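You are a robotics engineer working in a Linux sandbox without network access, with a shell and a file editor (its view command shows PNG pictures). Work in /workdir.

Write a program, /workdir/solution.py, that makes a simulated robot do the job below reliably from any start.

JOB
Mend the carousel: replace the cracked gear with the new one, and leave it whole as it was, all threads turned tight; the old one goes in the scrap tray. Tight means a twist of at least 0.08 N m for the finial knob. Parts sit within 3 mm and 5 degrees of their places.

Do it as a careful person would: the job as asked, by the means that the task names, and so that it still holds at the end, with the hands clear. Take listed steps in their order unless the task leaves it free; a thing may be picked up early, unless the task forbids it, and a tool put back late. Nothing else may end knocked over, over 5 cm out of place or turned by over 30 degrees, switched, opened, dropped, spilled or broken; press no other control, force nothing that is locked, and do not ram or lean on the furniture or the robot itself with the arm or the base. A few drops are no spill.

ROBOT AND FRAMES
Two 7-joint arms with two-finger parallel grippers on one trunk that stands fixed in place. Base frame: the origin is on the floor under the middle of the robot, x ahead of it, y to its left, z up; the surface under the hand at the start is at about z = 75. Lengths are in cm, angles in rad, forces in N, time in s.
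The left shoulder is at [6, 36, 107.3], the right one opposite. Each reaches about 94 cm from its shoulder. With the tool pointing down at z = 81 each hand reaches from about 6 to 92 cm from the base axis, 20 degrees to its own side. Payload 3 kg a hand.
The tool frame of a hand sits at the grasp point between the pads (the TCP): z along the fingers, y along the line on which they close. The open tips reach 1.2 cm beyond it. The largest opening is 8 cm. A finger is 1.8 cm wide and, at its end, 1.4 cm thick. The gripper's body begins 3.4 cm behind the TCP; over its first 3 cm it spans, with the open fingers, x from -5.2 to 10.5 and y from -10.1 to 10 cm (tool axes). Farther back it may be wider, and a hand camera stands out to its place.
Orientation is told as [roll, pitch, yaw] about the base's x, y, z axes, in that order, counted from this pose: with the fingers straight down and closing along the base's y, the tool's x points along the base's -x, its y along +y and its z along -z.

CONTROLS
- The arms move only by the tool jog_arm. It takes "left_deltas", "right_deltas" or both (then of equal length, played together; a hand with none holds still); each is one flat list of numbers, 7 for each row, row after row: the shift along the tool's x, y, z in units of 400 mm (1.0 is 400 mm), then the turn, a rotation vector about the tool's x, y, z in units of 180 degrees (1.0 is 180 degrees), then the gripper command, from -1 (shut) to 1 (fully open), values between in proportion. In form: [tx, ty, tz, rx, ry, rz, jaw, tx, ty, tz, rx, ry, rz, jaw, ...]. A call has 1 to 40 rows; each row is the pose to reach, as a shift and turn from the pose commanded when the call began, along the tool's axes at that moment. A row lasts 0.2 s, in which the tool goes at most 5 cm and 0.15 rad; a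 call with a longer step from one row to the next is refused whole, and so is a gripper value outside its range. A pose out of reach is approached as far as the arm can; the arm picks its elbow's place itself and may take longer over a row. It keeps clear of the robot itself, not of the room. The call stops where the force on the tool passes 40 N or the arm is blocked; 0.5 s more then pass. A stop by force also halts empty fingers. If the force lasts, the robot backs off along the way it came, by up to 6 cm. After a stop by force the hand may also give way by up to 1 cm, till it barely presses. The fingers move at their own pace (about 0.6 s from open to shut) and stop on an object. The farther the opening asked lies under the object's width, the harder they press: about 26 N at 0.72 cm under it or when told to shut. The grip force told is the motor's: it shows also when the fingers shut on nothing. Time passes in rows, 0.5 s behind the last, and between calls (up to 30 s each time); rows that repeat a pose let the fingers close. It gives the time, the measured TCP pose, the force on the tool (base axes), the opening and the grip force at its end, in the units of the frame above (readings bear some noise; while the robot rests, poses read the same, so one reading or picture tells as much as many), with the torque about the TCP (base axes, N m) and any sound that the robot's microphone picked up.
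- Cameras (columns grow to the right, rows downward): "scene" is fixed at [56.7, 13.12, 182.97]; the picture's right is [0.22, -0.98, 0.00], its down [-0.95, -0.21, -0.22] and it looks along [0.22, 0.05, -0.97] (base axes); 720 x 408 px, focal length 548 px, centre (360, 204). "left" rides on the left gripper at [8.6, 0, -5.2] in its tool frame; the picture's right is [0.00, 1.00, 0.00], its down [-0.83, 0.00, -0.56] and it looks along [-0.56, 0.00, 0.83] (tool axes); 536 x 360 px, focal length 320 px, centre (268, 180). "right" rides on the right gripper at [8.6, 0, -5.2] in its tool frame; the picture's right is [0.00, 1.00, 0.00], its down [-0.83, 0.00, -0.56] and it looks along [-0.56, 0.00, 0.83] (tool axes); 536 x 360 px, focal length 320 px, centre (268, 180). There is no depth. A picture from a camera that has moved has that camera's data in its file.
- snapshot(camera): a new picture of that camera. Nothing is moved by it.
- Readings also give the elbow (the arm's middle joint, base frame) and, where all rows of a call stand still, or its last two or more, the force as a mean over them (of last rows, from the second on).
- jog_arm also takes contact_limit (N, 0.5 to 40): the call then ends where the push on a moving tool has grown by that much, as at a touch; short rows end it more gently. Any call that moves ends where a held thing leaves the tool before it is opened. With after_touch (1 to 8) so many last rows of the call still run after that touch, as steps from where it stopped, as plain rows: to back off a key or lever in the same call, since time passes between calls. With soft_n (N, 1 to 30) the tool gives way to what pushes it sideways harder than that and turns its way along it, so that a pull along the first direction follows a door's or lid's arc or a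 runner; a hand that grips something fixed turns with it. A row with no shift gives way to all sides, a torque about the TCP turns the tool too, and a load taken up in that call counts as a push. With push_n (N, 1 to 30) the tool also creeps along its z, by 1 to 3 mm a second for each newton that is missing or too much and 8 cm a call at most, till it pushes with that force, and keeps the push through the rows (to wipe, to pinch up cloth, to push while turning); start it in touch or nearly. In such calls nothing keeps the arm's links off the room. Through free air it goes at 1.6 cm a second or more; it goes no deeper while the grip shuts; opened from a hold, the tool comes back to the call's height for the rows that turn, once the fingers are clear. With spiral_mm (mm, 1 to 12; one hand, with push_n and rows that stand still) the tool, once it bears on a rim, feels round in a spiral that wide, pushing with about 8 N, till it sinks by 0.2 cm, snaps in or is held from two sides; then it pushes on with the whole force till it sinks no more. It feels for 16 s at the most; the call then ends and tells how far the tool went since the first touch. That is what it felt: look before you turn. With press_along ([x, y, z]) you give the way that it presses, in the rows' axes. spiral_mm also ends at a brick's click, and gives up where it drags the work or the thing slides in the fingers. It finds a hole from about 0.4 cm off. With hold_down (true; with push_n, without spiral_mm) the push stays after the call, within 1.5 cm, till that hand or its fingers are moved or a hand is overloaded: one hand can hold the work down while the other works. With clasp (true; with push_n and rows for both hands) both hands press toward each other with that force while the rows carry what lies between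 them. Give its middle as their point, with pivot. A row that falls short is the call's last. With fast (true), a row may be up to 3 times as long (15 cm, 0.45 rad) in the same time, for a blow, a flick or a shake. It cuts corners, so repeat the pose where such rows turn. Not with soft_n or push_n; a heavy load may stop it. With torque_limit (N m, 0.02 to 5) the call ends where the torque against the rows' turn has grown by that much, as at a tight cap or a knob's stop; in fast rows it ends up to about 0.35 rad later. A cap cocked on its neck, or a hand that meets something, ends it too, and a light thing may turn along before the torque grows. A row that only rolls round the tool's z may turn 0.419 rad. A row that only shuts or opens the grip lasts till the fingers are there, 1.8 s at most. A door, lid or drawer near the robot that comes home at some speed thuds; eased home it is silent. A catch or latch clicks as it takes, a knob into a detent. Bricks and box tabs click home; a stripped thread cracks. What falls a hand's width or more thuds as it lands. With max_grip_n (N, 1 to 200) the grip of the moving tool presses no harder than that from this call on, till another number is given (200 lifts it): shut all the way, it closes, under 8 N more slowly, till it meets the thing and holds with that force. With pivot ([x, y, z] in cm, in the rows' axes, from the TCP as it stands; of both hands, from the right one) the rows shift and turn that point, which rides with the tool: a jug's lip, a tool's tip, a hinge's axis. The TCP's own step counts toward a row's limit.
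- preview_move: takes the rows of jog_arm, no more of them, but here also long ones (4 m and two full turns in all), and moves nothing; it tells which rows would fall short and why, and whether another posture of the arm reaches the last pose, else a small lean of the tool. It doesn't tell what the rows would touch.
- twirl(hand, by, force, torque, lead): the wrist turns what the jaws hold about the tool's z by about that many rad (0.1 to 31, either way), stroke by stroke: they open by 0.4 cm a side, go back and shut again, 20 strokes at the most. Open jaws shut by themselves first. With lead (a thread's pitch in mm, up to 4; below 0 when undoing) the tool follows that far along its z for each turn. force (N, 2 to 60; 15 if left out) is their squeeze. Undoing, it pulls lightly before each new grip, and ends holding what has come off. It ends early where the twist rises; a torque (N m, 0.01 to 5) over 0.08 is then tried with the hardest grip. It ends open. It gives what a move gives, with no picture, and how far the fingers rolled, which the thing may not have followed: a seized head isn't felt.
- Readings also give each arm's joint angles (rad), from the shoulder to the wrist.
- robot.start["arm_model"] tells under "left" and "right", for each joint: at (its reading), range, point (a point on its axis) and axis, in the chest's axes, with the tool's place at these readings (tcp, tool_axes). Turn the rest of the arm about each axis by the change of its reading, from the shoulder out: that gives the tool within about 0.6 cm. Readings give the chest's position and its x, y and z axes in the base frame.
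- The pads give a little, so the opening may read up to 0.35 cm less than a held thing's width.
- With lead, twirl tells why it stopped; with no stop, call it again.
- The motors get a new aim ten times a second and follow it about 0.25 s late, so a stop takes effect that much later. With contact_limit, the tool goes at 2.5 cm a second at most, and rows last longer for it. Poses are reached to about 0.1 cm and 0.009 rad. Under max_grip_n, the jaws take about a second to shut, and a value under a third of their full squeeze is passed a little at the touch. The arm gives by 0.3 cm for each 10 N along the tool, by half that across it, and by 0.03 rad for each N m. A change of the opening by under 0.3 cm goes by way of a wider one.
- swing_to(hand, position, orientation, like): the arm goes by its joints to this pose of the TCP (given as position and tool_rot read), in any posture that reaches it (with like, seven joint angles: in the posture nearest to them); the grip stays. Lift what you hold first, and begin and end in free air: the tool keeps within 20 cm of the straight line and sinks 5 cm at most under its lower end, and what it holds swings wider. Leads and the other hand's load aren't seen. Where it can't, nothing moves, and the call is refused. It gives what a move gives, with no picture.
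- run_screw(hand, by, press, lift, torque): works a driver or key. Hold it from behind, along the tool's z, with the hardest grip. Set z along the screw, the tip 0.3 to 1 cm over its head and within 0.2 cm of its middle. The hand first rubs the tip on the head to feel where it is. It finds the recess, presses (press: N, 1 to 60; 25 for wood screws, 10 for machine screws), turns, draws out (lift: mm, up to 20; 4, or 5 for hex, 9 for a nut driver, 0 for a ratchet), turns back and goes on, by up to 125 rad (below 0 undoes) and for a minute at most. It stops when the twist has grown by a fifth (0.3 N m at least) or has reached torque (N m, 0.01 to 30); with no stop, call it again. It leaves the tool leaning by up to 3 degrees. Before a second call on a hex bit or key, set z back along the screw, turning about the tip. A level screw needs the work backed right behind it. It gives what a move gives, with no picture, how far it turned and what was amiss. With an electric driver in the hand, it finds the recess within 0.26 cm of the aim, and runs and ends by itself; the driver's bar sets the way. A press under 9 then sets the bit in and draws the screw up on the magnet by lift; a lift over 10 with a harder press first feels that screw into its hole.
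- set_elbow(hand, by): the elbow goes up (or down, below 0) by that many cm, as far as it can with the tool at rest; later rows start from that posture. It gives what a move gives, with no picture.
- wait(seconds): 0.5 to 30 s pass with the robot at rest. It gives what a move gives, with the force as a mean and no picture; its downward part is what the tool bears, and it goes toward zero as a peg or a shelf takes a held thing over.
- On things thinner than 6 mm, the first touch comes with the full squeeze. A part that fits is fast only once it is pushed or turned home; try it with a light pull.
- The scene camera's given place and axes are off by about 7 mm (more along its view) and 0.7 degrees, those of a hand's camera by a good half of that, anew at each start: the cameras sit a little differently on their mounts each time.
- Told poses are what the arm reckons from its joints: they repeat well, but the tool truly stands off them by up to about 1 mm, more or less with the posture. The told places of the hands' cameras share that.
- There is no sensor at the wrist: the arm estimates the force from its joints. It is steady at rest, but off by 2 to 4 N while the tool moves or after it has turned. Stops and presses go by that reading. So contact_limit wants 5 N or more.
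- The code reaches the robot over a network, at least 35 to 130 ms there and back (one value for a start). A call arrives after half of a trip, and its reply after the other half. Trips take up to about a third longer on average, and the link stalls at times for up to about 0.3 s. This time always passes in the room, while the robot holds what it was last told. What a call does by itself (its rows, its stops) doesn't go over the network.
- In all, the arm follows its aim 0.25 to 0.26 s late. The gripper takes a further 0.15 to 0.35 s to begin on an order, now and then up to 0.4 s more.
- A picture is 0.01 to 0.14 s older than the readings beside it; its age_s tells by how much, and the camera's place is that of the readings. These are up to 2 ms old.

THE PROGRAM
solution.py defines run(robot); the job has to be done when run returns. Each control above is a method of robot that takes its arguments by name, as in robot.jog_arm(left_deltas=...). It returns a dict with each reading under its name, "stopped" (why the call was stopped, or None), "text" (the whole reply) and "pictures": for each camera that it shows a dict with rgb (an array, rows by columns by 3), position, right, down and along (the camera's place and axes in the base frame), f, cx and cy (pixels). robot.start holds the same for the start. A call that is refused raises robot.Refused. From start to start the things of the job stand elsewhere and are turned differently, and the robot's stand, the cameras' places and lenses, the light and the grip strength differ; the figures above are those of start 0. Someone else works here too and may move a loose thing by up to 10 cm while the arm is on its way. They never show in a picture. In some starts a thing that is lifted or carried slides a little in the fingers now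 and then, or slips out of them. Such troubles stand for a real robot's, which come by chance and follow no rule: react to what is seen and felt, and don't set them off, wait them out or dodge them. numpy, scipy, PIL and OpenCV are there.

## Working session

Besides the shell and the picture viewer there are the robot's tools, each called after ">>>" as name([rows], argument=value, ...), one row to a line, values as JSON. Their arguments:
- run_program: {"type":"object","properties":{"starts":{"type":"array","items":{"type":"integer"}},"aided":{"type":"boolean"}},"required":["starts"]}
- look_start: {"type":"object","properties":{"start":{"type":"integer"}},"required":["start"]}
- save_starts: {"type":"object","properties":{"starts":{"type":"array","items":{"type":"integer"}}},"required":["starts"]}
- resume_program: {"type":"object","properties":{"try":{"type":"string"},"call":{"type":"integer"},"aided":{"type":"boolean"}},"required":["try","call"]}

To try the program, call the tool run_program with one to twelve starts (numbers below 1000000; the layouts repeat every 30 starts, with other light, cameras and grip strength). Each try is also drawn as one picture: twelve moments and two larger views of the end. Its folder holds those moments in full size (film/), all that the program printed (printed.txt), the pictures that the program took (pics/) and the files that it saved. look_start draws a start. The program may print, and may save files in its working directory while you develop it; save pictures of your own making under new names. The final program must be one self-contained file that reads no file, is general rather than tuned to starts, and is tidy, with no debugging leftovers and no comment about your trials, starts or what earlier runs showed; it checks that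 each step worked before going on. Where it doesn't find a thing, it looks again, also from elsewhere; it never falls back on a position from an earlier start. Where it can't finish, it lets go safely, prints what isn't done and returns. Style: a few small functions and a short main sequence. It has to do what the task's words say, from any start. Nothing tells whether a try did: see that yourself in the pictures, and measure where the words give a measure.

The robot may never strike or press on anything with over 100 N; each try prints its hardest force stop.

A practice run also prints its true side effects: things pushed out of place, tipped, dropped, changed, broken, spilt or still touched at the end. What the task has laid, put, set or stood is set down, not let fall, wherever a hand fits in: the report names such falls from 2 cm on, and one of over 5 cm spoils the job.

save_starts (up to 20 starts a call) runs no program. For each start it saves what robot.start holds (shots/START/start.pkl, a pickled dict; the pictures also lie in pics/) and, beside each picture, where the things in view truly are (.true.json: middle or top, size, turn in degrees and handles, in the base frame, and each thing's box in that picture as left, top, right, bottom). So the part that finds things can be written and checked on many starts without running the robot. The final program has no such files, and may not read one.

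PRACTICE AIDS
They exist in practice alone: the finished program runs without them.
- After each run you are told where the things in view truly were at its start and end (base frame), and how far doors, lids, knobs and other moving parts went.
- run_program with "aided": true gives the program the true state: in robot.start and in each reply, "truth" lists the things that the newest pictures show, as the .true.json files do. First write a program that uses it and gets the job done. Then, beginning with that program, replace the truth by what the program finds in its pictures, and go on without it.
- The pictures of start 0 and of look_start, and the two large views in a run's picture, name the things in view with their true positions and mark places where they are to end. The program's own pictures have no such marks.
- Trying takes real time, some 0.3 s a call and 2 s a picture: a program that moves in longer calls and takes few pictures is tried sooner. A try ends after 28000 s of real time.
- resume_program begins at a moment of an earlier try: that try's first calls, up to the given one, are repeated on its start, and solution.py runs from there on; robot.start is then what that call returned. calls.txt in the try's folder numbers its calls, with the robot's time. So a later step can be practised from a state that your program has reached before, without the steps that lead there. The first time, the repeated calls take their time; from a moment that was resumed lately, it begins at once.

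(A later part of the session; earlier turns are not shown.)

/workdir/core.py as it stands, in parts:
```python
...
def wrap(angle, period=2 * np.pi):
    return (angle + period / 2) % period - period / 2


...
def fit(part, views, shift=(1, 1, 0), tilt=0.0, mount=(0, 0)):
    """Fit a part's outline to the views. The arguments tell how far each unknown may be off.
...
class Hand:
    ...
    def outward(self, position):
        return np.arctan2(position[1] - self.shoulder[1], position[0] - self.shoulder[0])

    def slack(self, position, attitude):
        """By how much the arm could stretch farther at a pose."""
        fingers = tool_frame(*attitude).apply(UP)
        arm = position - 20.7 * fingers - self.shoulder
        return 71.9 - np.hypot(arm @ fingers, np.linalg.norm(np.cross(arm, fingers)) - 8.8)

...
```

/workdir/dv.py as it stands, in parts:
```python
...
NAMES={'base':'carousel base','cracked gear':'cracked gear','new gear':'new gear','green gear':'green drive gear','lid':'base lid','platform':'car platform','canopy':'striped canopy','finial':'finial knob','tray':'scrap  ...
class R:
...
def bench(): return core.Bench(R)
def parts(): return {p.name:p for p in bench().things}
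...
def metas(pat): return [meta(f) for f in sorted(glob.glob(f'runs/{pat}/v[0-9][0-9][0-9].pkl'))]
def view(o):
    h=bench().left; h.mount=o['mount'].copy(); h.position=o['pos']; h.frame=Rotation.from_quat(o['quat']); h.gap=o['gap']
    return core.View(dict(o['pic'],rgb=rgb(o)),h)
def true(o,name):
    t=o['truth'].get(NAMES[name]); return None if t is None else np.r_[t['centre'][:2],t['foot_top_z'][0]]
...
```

View /workdir/pics/a.png

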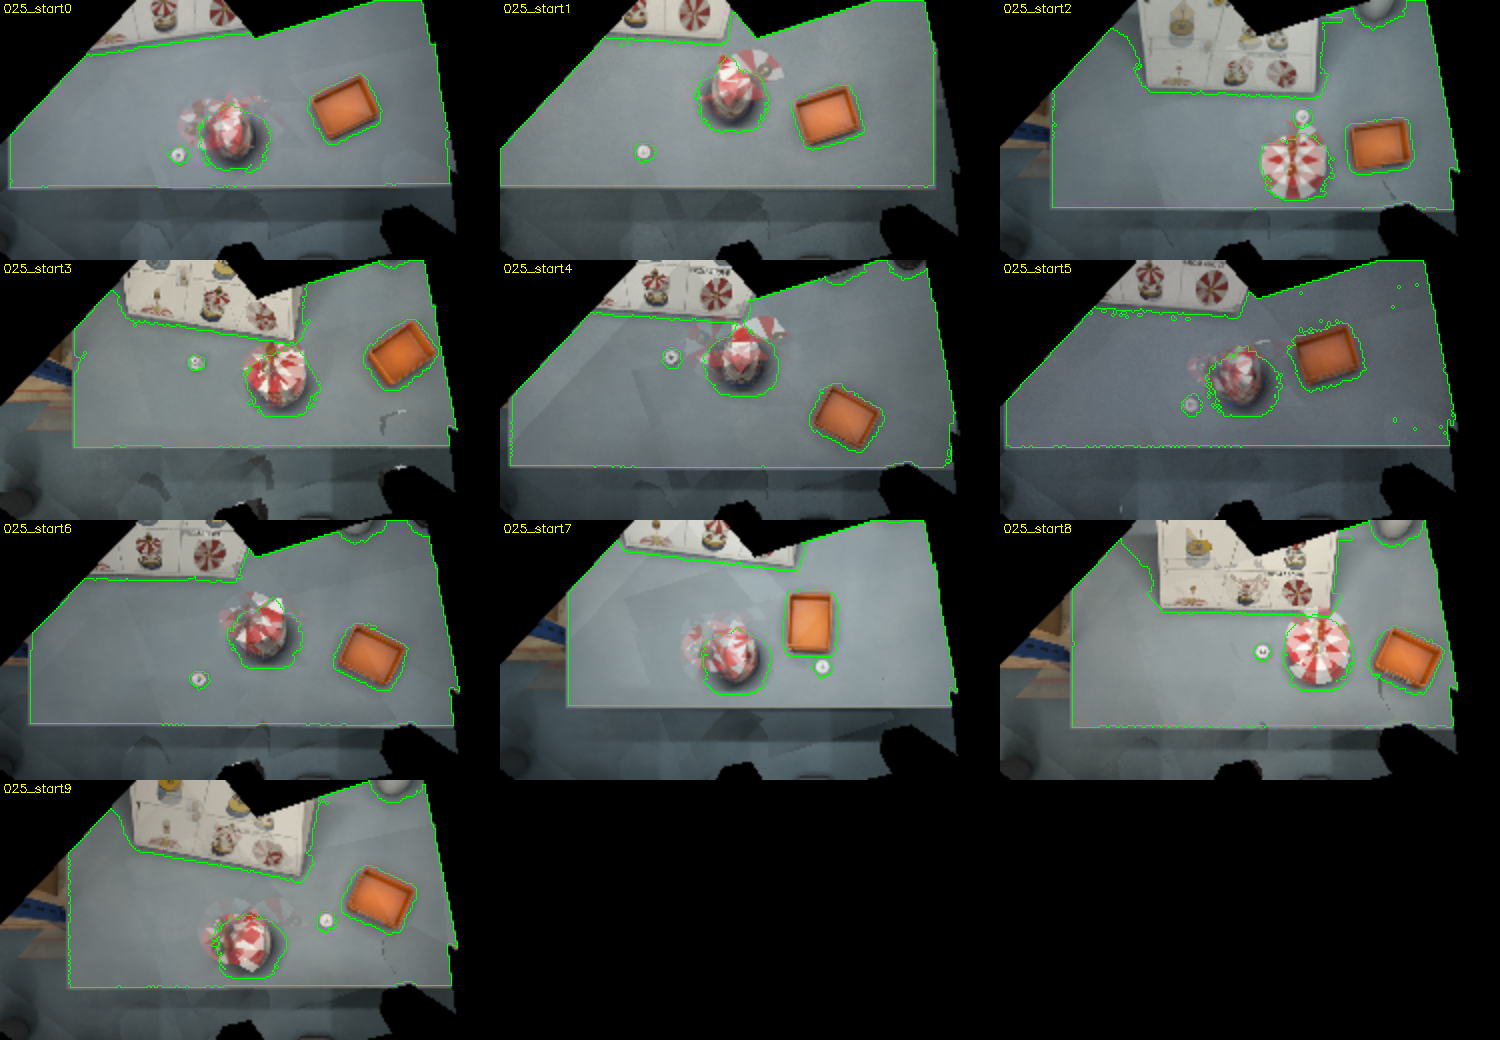

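```bash
cd /workdir && cat > t5.py <<'E'
from dv import *
M=R.start['arm_model']['left']
def fk(q):
    P=np.array(M['point']+[M['tcp']]); A=np.array(M['axis']); T=np.array(M['tool_axes'])
    for i in range(7):
        r=Rotation.from_rotvec(A[i]*(q[i]-M['at'][i])); P[i:]=r.apply(P[i:]-P[i])+P[i]; A[i:]=r.apply(A[i:]); T=r.apply(T)
    return P+[0,0,107.3],T
if __name__=='__main__':
  rows=[]
  h=bench().left
  for f in glob.glob('runs/02[45]_start*/printed.txt'):
    for l in open(f):
        m=re.match(r'#\d+ t\S+ l (\S+) p\[(.*?)\].* q\[(.*?)\]',l)
        if m and m[1].startswith('move'):
            q=np.fromstring(m[3],sep=' '); P,T=fk(q); root=P[7]-20.7*T[2]; w=T@(P[5]-root); s=T@(h.shoulder-root)
            lean=np.degrees(np.arcsin(T[0,2])); hd=np.arctan2(T[0,1],T[0,0])
            rows.append([lean,np.degrees(wrap(hd-h.outward(P[7]))),h.slack(P[7],(np.radians(lean),hd)),P[7,2],wrap(np.arctan2(w[1],w[0])-np.arctan2(s[1],s[0])),q[4],q[5]])
  r=np.array(rows)
  for lo,hi in((25,35),(38,46)):
    for t0,t1 in((-30,15),(15,35),(35,60),(60,130)):
        for s0,s1 in((0,5),(5,12),(12,20),(20,40)):
            k=(r[:,0]>lo)&(r[:,0]<hi)&(r[:,1]>t0)&(r[:,1]<t1)&(r[:,2]>s0)&(r[:,2]<s1)&(r[:,3]<100)
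            if k.sum(): print(lo,(t0,t1),(s0,s1),k.sum(),'dev',r[k,4].min().round(2),r[k,4].max().round(2),'q5',r[k,5].min(),r[k,5].max(),'q6',r[k,6].min(),r[k,6].max())
E
python t5.py
```

```text
25 (-30, 15) (0, 5) 9 dev 0.21 0.28 q5 -0.6 -0.4 q6 0.3 0.6
25 (-30, 15) (5, 12) 16 dev 0.16 0.63 q5 -0.9 -0.3 q6 0.2 0.5
25 (-30, 15) (12, 20) 6 dev 0.44 0.67 q5 -0.8 -0.7 q6 0.0 0.4
25 (-30, 15) (20, 40) 3 dev 2.2 2.81 q5 -2.7 -2.2 q6 -0.6 -0.2
25 (15, 35) (5, 12) 2 dev 0.31 0.31 q5 -0.6 -0.6 q6 0.5 0.5
25 (15, 35) (20, 40) 5 dev 0.58 2.88 q5 -2.8 -0.8 q6 -0.6 0.3
25 (35, 60) (5, 12) 2 dev 0.25 0.25 q5 -0.5 -0.5 q6 0.7 0.7
25 (35, 60) (12, 20) 4 dev 0.43 0.52 q5 -0.8 -0.7 q6 0.4 0.6
25 (35, 60) (20, 40) 11 dev 0.47 0.62 q5 -0.9 -0.7 q6 0.4 0.6
25 (60, 130) (0, 5) 9 dev 0.14 0.31 q5 -0.7 -0.3 q6 0.9 1.1
25 (60, 130) (5, 12) 18 dev 0.14 0.32 q5 -0.7 -0.3 q6 0.8 1.2
25 (60, 130) (12, 20) 4 dev 0.3 0.31 q5 -0.5 -0.5 q6 0.6 0.8
38 (-30, 15) (0, 5) 6 dev 0.32 0.56 q5 -1.1 -0.7 q6 0.2 0.5
38 (-30, 15) (5, 12) 20 dev 0.45 0.99 q5 -1.3 -0.6 q6 -0.1 0.3
38 (-30, 15) (12, 20) 73 dev 0.41 2.42 q5 -2.2 -0.5 q6 -0.6 0.2
38 (-30, 15) (20, 40) 117 dev 0.44 2.33 q5 -2.5 -0.5 q6 -0.5 0.2
38 (15, 35) (0, 5) 7 dev 0.34 0.42 q5 -1.1 -0.7 q6 0.4 0.6
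38 (15, 35) (5, 12) 18 dev 0.41 0.92 q5 -1.2 -0.6 q6 -0.1 0.5
38 (15, 35) (12, 20) 60 dev 0.62 2.95 q5 -2.8 -0.8 q6 -0.6 0.4
38 (15, 35) (20, 40) 19 dev 0.75 1.68 q5 -1.9 -0.9 q6 -0.2 0.3
38 (35, 60) (0, 5) 3 dev 0.36 0.42 q5 -1.0 -0.9 q6 0.7 0.8
38 (35, 60) (5, 12) 16 dev 0.33 0.67 q5 -1.2 -0.7 q6 0.4 0.8
38 (35, 60) (12, 20) 16 dev 0.49 0.87 q5 -1.3 -0.8 q6 0.2 0.7
38 (35, 60) (20, 40) 15 dev 0.64 0.86 q5 -1.4 -1.0 q6 0.5 0.7
38 (60, 130) (0, 5) 3 dev 0.33 0.37 q5 -0.8 -0.7 q6 0.7 0.8
38 (60, 130) (5, 12) 1 dev 0.33 0.33 q5 -0.7 -0.7 q6 0.7 0.7
38 (60, 130) (12, 20) 6 dev 0.56 0.69 q5 -1.1 -0.9 q6 0.6 0.9
38 (60, 130) (20, 40) 14 dev 0.46 0.7 q5 -1.1 -0.7 q6 0.6 1.0
```

```bash
cd /workdir && for s in 0 1 2 8 15 19 27 29; do echo -n "$s: "; grep -E "snap.*unscrew|snap.*take_off" runs/024_start$s/printed.txt | head -12 | sed 's/.*base true \(\[[^]]*\]\).* y\(-\?[0-9]*\) .*/\2/' | tr '\n' ' '; echo; done; grep -A22 "jaws<grasp<unscrew" runs/024_start8/printed.txt | tr -s ' ' | sed 's/ q\[[^]]*\]//' | cut -c1-170
```

```text
0: -57 -56 -56 -56 -55 -55 -55 -55 -55 -55 -55 -55 
1: -122 -121 -121 -121 -121 -121 -121 -121 -121 -121 -121 -121 
2: -135 -135 -135 -135 -135 -135 -135 -135 -135 -135 -135 -135 
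8: -152 -152 -151 -151 -151 -151 -151 -151 -129 -129 -129 -129 
15: -20 -13 -12 -12 -10 -9 -7 -7 -7 -7 -7 -7 
19: -109 -103 -103 -103 -103 -103 -100 -100 -100 -100 -100 -100 
27: -43 -43 -42 -42 -42 -42 -42 -42 -42 -42 -42 -42 
29: -40 -37 -37 -37 -37 -37 -37 -37 -37 -37 -37 -37 
#44 t63.2 l jaws<grasp<unscrew p[75.36 0.63 89.91] F[1.2 0.4 0. ] gap 2.34 g44.1 
#45 t64.2 l jaws<turn_finial<unscrew p[75.36 0.63 89.91] F[1.5 0.7 0. ] gap 2.34 g44.4 
#46 t64.9 l roll<turn_finial<unscrew p[75.36 0.63 89.91] F[0.4 0.3 2.1] gap 2.34 g43.8 
#47 t68.2 l roll<turn_finial<unscrew p[75.32 0.63 90. ] F[ 1.3 -0.4 2.8] gap 2.34 g44.1 
#48 t69.4 l jaws<turn_finial<unscrew p[75.34 0.61 89.88] F[ 1.1 -0.5 0.1] gap 3.44 g0.0 
#49 t72.7 l roll<turn_finial<unscrew p[75.42 0.62 90.04] F[ 0.6 -0.6 -0.8] gap 3.44 g0.0 
#51 snap view<turn_finial<unscrew | base true [75.4, 0.6] foot 75.0 y-152 t0
#52 t75.2 l jaws<turn_finial<unscrew p[75.39 0.59 90.03] F[ 0.1 -0.6 -1. ] gap 2.32 g44.1 
#53 t75.9 l roll<turn_finial<unscrew p[75.39 0.59 90.03] F[ 0.1 -0.3 0.9] gap 2.32 g44.1 
#54 t79.2 l roll<turn_finial<unscrew p[75.36 0.53 90.11] F[ 2.1 -2.2 2.6] gap 2.32 g44.2 
#55 t81.4 l jaws<turn_finial<unscrew p[75.39 0.52 90.11] F[ 0.3 0. -0.9] gap 3.4 g0.1 
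#56 t84.8 l roll<turn_finial<unscrew p[75.37 0.62 90.07] F[-0.1 0. -1.3] gap 3.4 g0.1 
#58 snap view<turn_finial<unscrew | base true [75.4, 0.5] foot 75.0 y-151 t0
#59 t87.0 l jaws<turn_finial<unscrew p[75.34 0.59 90.07] F[-0.4 -1.2 -1.6] gap 2.26 g44.1 
#60 t87.7 l roll<turn_finial<unscrew p[75.33 0.59 90.07] F[-0.3 -0.4 0.4] gap 2.26 g43.9 
#61 t91.1 l roll<turn_finial<unscrew p[75.38 0.63 90.15] F[ 1.1 -0.8 2. ] gap 2.26 g44.3 
#62 t92.4 l jaws<turn_finial<unscrew p[75.39 0.63 90.05] F[ 1.1 -0.7 -0.5] gap 3.48 g0.0 
#63 t95.7 l roll<turn_finial<unscrew p[75.33 0.57 90.15] F[ 0.8 -0.2 -1.6] gap 3.48 g0.1 
#65 snap view<turn_finial<unscrew | base true [75.4, 0.5] foot 75.0 y-151 t0
#66 t98.2 l jaws<turn_finial<unscrew p[75.33 0.59 90.21] F[-0.4 -0.9 -1.4] gap 2.34 g44.0 
#67 t98.9 l roll<turn_finial<unscrew p[75.33 0.59 90.21] F[-1.1 0.1 1.9] gap 2.34 g44.3 
#68 t102.2 l roll<turn_finial<unscrew p[75.38 0.59 90.29] F[-0.2 -2.2 3.6] gap 2.34 g44.2 
#69 t104.0 l jaws<turn_finial<unscrew p[75.38 0.59 90.28] F[ 0.6 -0.4 0. ] gap 3.44 g0.2 
```

```bash
cd /workdir && grep -h "twirl<unscrew" runs/02[34]_start*/printed.txt | sed 's/.*STOP//' ; cat > t6.py <<'E'
from dv import *
P=parts()
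res={}
for o in metas(sys.argv[1]):
    if 'carry' in o['who'] and true(o,o['part']) is not None:
        p=P[o['part']]; v=view(o); t=true(o,p.name); p.position,p.yaw=o['things'][p.name]
        r=fit(p,[v],(.2,.2,.4)); res.setdefault(p.name,[]).append(f"{o['tag']:11s} true-pred {t-p.position} fit-pred {r[0][:3]-p.position} sh {r[2]:.2f} tilt {o['truth'][NAMES[p.name]]['tilt']}")
for k,v in res.items(): print(k); print('\n'.join(v))
E
python t6.py '024_start*' | tr -s ' '
```

```text
 it has come off its thread and is still held ['fingers rolled: -8.552', 'strokes: 5']
 it has come off its thread and is still held ['fingers rolled: -5.236', 'strokes: 2']
 it has come off its thread and is still held ['fingers rolled: -5.236', 'strokes: 2']
 it has come off its thread and is still held ['fingers rolled: -5.236', 'strokes: 2']
 it has come off its thread and is still held ['fingers rolled: -5.236', 'strokes: 2']
 it has come off its thread and is still held ['fingers rolled: -5.411', 'strokes: 2']
 it has come off its thread and is still held ['fingers rolled: -5.236', 'strokes: 2']
 it has come off its thread and is still held ['fingers rolled: -5.411', 'strokes: 2']
 it has come off its thread and is still held ['fingers rolled: -5.236', 'strokes: 2']
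 it has come off its thread and is still held ['fingers rolled: -5.411', 'strokes: 2']
 it has come off its thread and is still held ['fingers rolled: -8.378', 'strokes: 5']
finial
024_0#97 true-pred [ 0.04 -0.02 -0.06] fit-pred [0.61 0.22 0.47] sh 0.74 tilt 0
024_1#99 true-pred [ 0.06 0.13 -0.06] fit-pred [ 0.38 -0.05 0.16] sh 0.72 tilt 0
024_15#97 true-pred [0.06 0. 0. ] fit-pred [ 0.53 -0.07 0.39] sh 0.84 tilt 0
024_19#99 true-pred [-0.16 0.08 0.07] fit-pred [0.16 0.33 0.46] sh 0.74 tilt 1
024_2#97 true-pred [ 0.07 -0. -0.1 ] fit-pred [ 0.44 -0.29 0.39] sh 0.74 tilt 0
024_27#97 true-pred [-0.1 0.07 -0.04] fit-pred [ 0.2 -0.14 0.38] sh 0.68 tilt 0
024_29#97 true-pred [0.04 0.05 0.01] fit-pred [0.13 0.02 0.27] sh 0.57 tilt 0
024_8#99 true-pred [ 0.02 -0.07 -0.01] fit-pred [ 0.32 -0.18 0.2 ] sh 0.79 tilt 0
canopy
024_0#116 true-pred [-0.12 -0.03 -0.05] fit-pred [-0.02 0. -0.02] sh 1.00 tilt 0
024_1#118 true-pred [0.04 0.16 0.02] fit-pred [ 0.01 0.03 -0.11] sh 1.00 tilt 0
024_15#116 true-pred [-0.04 0.05 -0.13] fit-pred [ 0.01 0.06 -0.11] sh 0.96 tilt 1
024_19#118 true-pred [0.03 0.11 0.09] fit-pred [-0. 0.08 -0.01] sh 1.00 tilt 0
024_2#116 true-pred [0.12 0.08 0. ] fit-pred [ 0.01 -0.02 0.02] sh 1.00 tilt 1
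024_27#116 true-pred [ 0.06 0.11 -0.02] fit-pred [-0.03 -0.04 -0.04] sh 1.00 tilt 0
024_29#116 true-pred [0.1 0.1 0.01] fit-pred [0.02 0.1 0.01] sh 1.00 tilt 0
024_8#118 true-pred [ 0.05 -0.12 -0.02] fit-pred [-0.03 -0.1 -0.07] sh 1.00 tilt 1
platform
024_0#135 true-pred [ 0. -0.06 -0.06] fit-pred [ 0.04 -0.01 0. ] sh 1.00 tilt 0
024_1#137 true-pred [-0.07 0.11 0.04] fit-pred [-0. -0.01 -0.01] sh 1.00 tilt 0
024_15#135 true-pred [-0.14 0.03 -0.07] fit-pred [-0.01 0.03 -0.01] sh 1.00 tilt 0
024_19#137 true-pred [0.07 0.01 0.03] fit-pred [-0. -0.03 -0.01] sh 1.00 tilt 0
024_2#135 true-pred [ 0.06 0.12 -0.01] fit-pred [ 0. -0.06 0.01] sh 0.98 tilt 0
024_27#135 true-pred [-0.03 0.11 -0.1 ] fit-pred [-0.21 -0. -0.03] sh 0.92 tilt 1
024_29#135 true-pred [ 0.11 0.09 -0.04] fit-pred [-0. 0.09 0. ] sh 0.94 tilt 0
024_8#137 true-pred [0.1 0.21 0.1 ] fit-pred [0.11 0.14 0.01] sh 1.00 tilt 0
lid
024_0#154 true-pred [-0.04 -0.06 -0.05] fit-pred [ 0.02 -0.02 -0.15] sh 1.00 tilt 0
024_15#154 true-pred [ 0. 0.15 -0.03] fit-pred [ 0.1 0.14 -0.1 ] sh 1.00 tilt 0
024_19#156 true-pred [0.13 0.08 0.04] fit-pred [ 0.03 0.09 -0.14] sh 1.00 tilt 0
024_2#154 true-pred [ 0. 0.16 -0.06] fit-pred [-0.02 -0.08 -0.11] sh 1.00 tilt 0
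024_27#154 true-pred [0.14 0.17 0.08] fit-pred [ 0.06 0.03 -0.05] sh 1.00 tilt 0
024_27#303 true-pred [ 0.15 -0.02 0.06] fit-pred [ 0.1 -0.15 -0.03] sh 1.00 tilt 0
024_29#154 true-pred [ 0.12 0.12 -0.09] fit-pred [ 0.01 0.09 -0.14] sh 1.00 tilt 0
024_8#156 true-pred [ 0.03 0.06 -0.03] fit-pred [-0.06 0.05 -0.14] sh 1.00 tilt 0
green gear
024_0#173 true-pred [-0.12 -0.02 -0.02] fit-pred [ 0.12 -0.01 0.5 ] sh 0.98 tilt 0
024_15#173 true-pred [-0.14 0.09 -0.07] fit-pred [0.12 0.14 0.44] sh 0.91 tilt 1
024_15#274 true-pred [-0.14 0.16 -0.62] fit-pred [-0.05 0.16 -0.65] sh 0.85 tilt 1
024_19#175 true-pred [0.13 0.12 0.04] fit-pred [0.18 0.1 0.45] sh 0.84 tilt 0
024_2#173 true-pred [-0.02 -0.04 0.02] fit-pred [ 0.05 -0.12 0.44] sh 0.98 tilt 0
024_27#173 true-pred [0.06 0.14 0.02] fit-pred [0.05 0.09 0.52] sh 0.96 tilt 0
024_27#263 true-pred [ 0.11 -0.04 -0.01] fit-pred [ 0.19 -0.13 0.45] sh 0.91 tilt 0
024_29#173 true-pred [ 0.14 0.03 -0.28] fit-pred [0.11 0.03 0.1 ] sh 0.98 tilt 1
024_8#175 true-pred [0.1 0.14 0.07] fit-pred [ 0.19 -0.05 0.57] sh 0.95 tilt 1
cracked gear
024_0#204 true-pred [-0.12 0.05 -0.14] fit-pred [0.01 0.05 0.07] sh 0.57 tilt 0
024_15#204 true-pred [-0.13 0.12 -0.04] fit-pred [-0.01 0.17 0.08] sh 0.60 tilt 0
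024_19#206 true-pred [ 0.12 -0.06 0.07] fit-pred [-0.15 0.02 -0.55] sh 0.67 tilt 0
024_2#204 true-pred [ 0.09 0.05 -0.4 ] fit-pred [ 0.32 -0.19 0.35] sh 0.70 tilt 1
024_27#204 true-pred [-0.03 -0.02 -0.06] fit-pred [-0.06 -0.1 0.1 ] sh 0.66 tilt 0
024_29#204 true-pred [-0.03 0.11 -0.1 ] fit-pred [-0.09 0.07 0.13] sh 0.59 tilt 0
new gear
024_15#232 true-pred [-0.01 0.01 -0.02] fit-pred [0.1 0.35 0.65] sh 0.73 tilt 0
024_27#232 true-pred [ 0.07 0.14 -0.08] fit-pred [0.18 0.22 0.38] sh 0.78 tilt 0
024_29#232 true-pred [ 0.01 0.02 -0.02] fit-pred [0.05 0.27 0.58] sh 0.81 tilt 0
```

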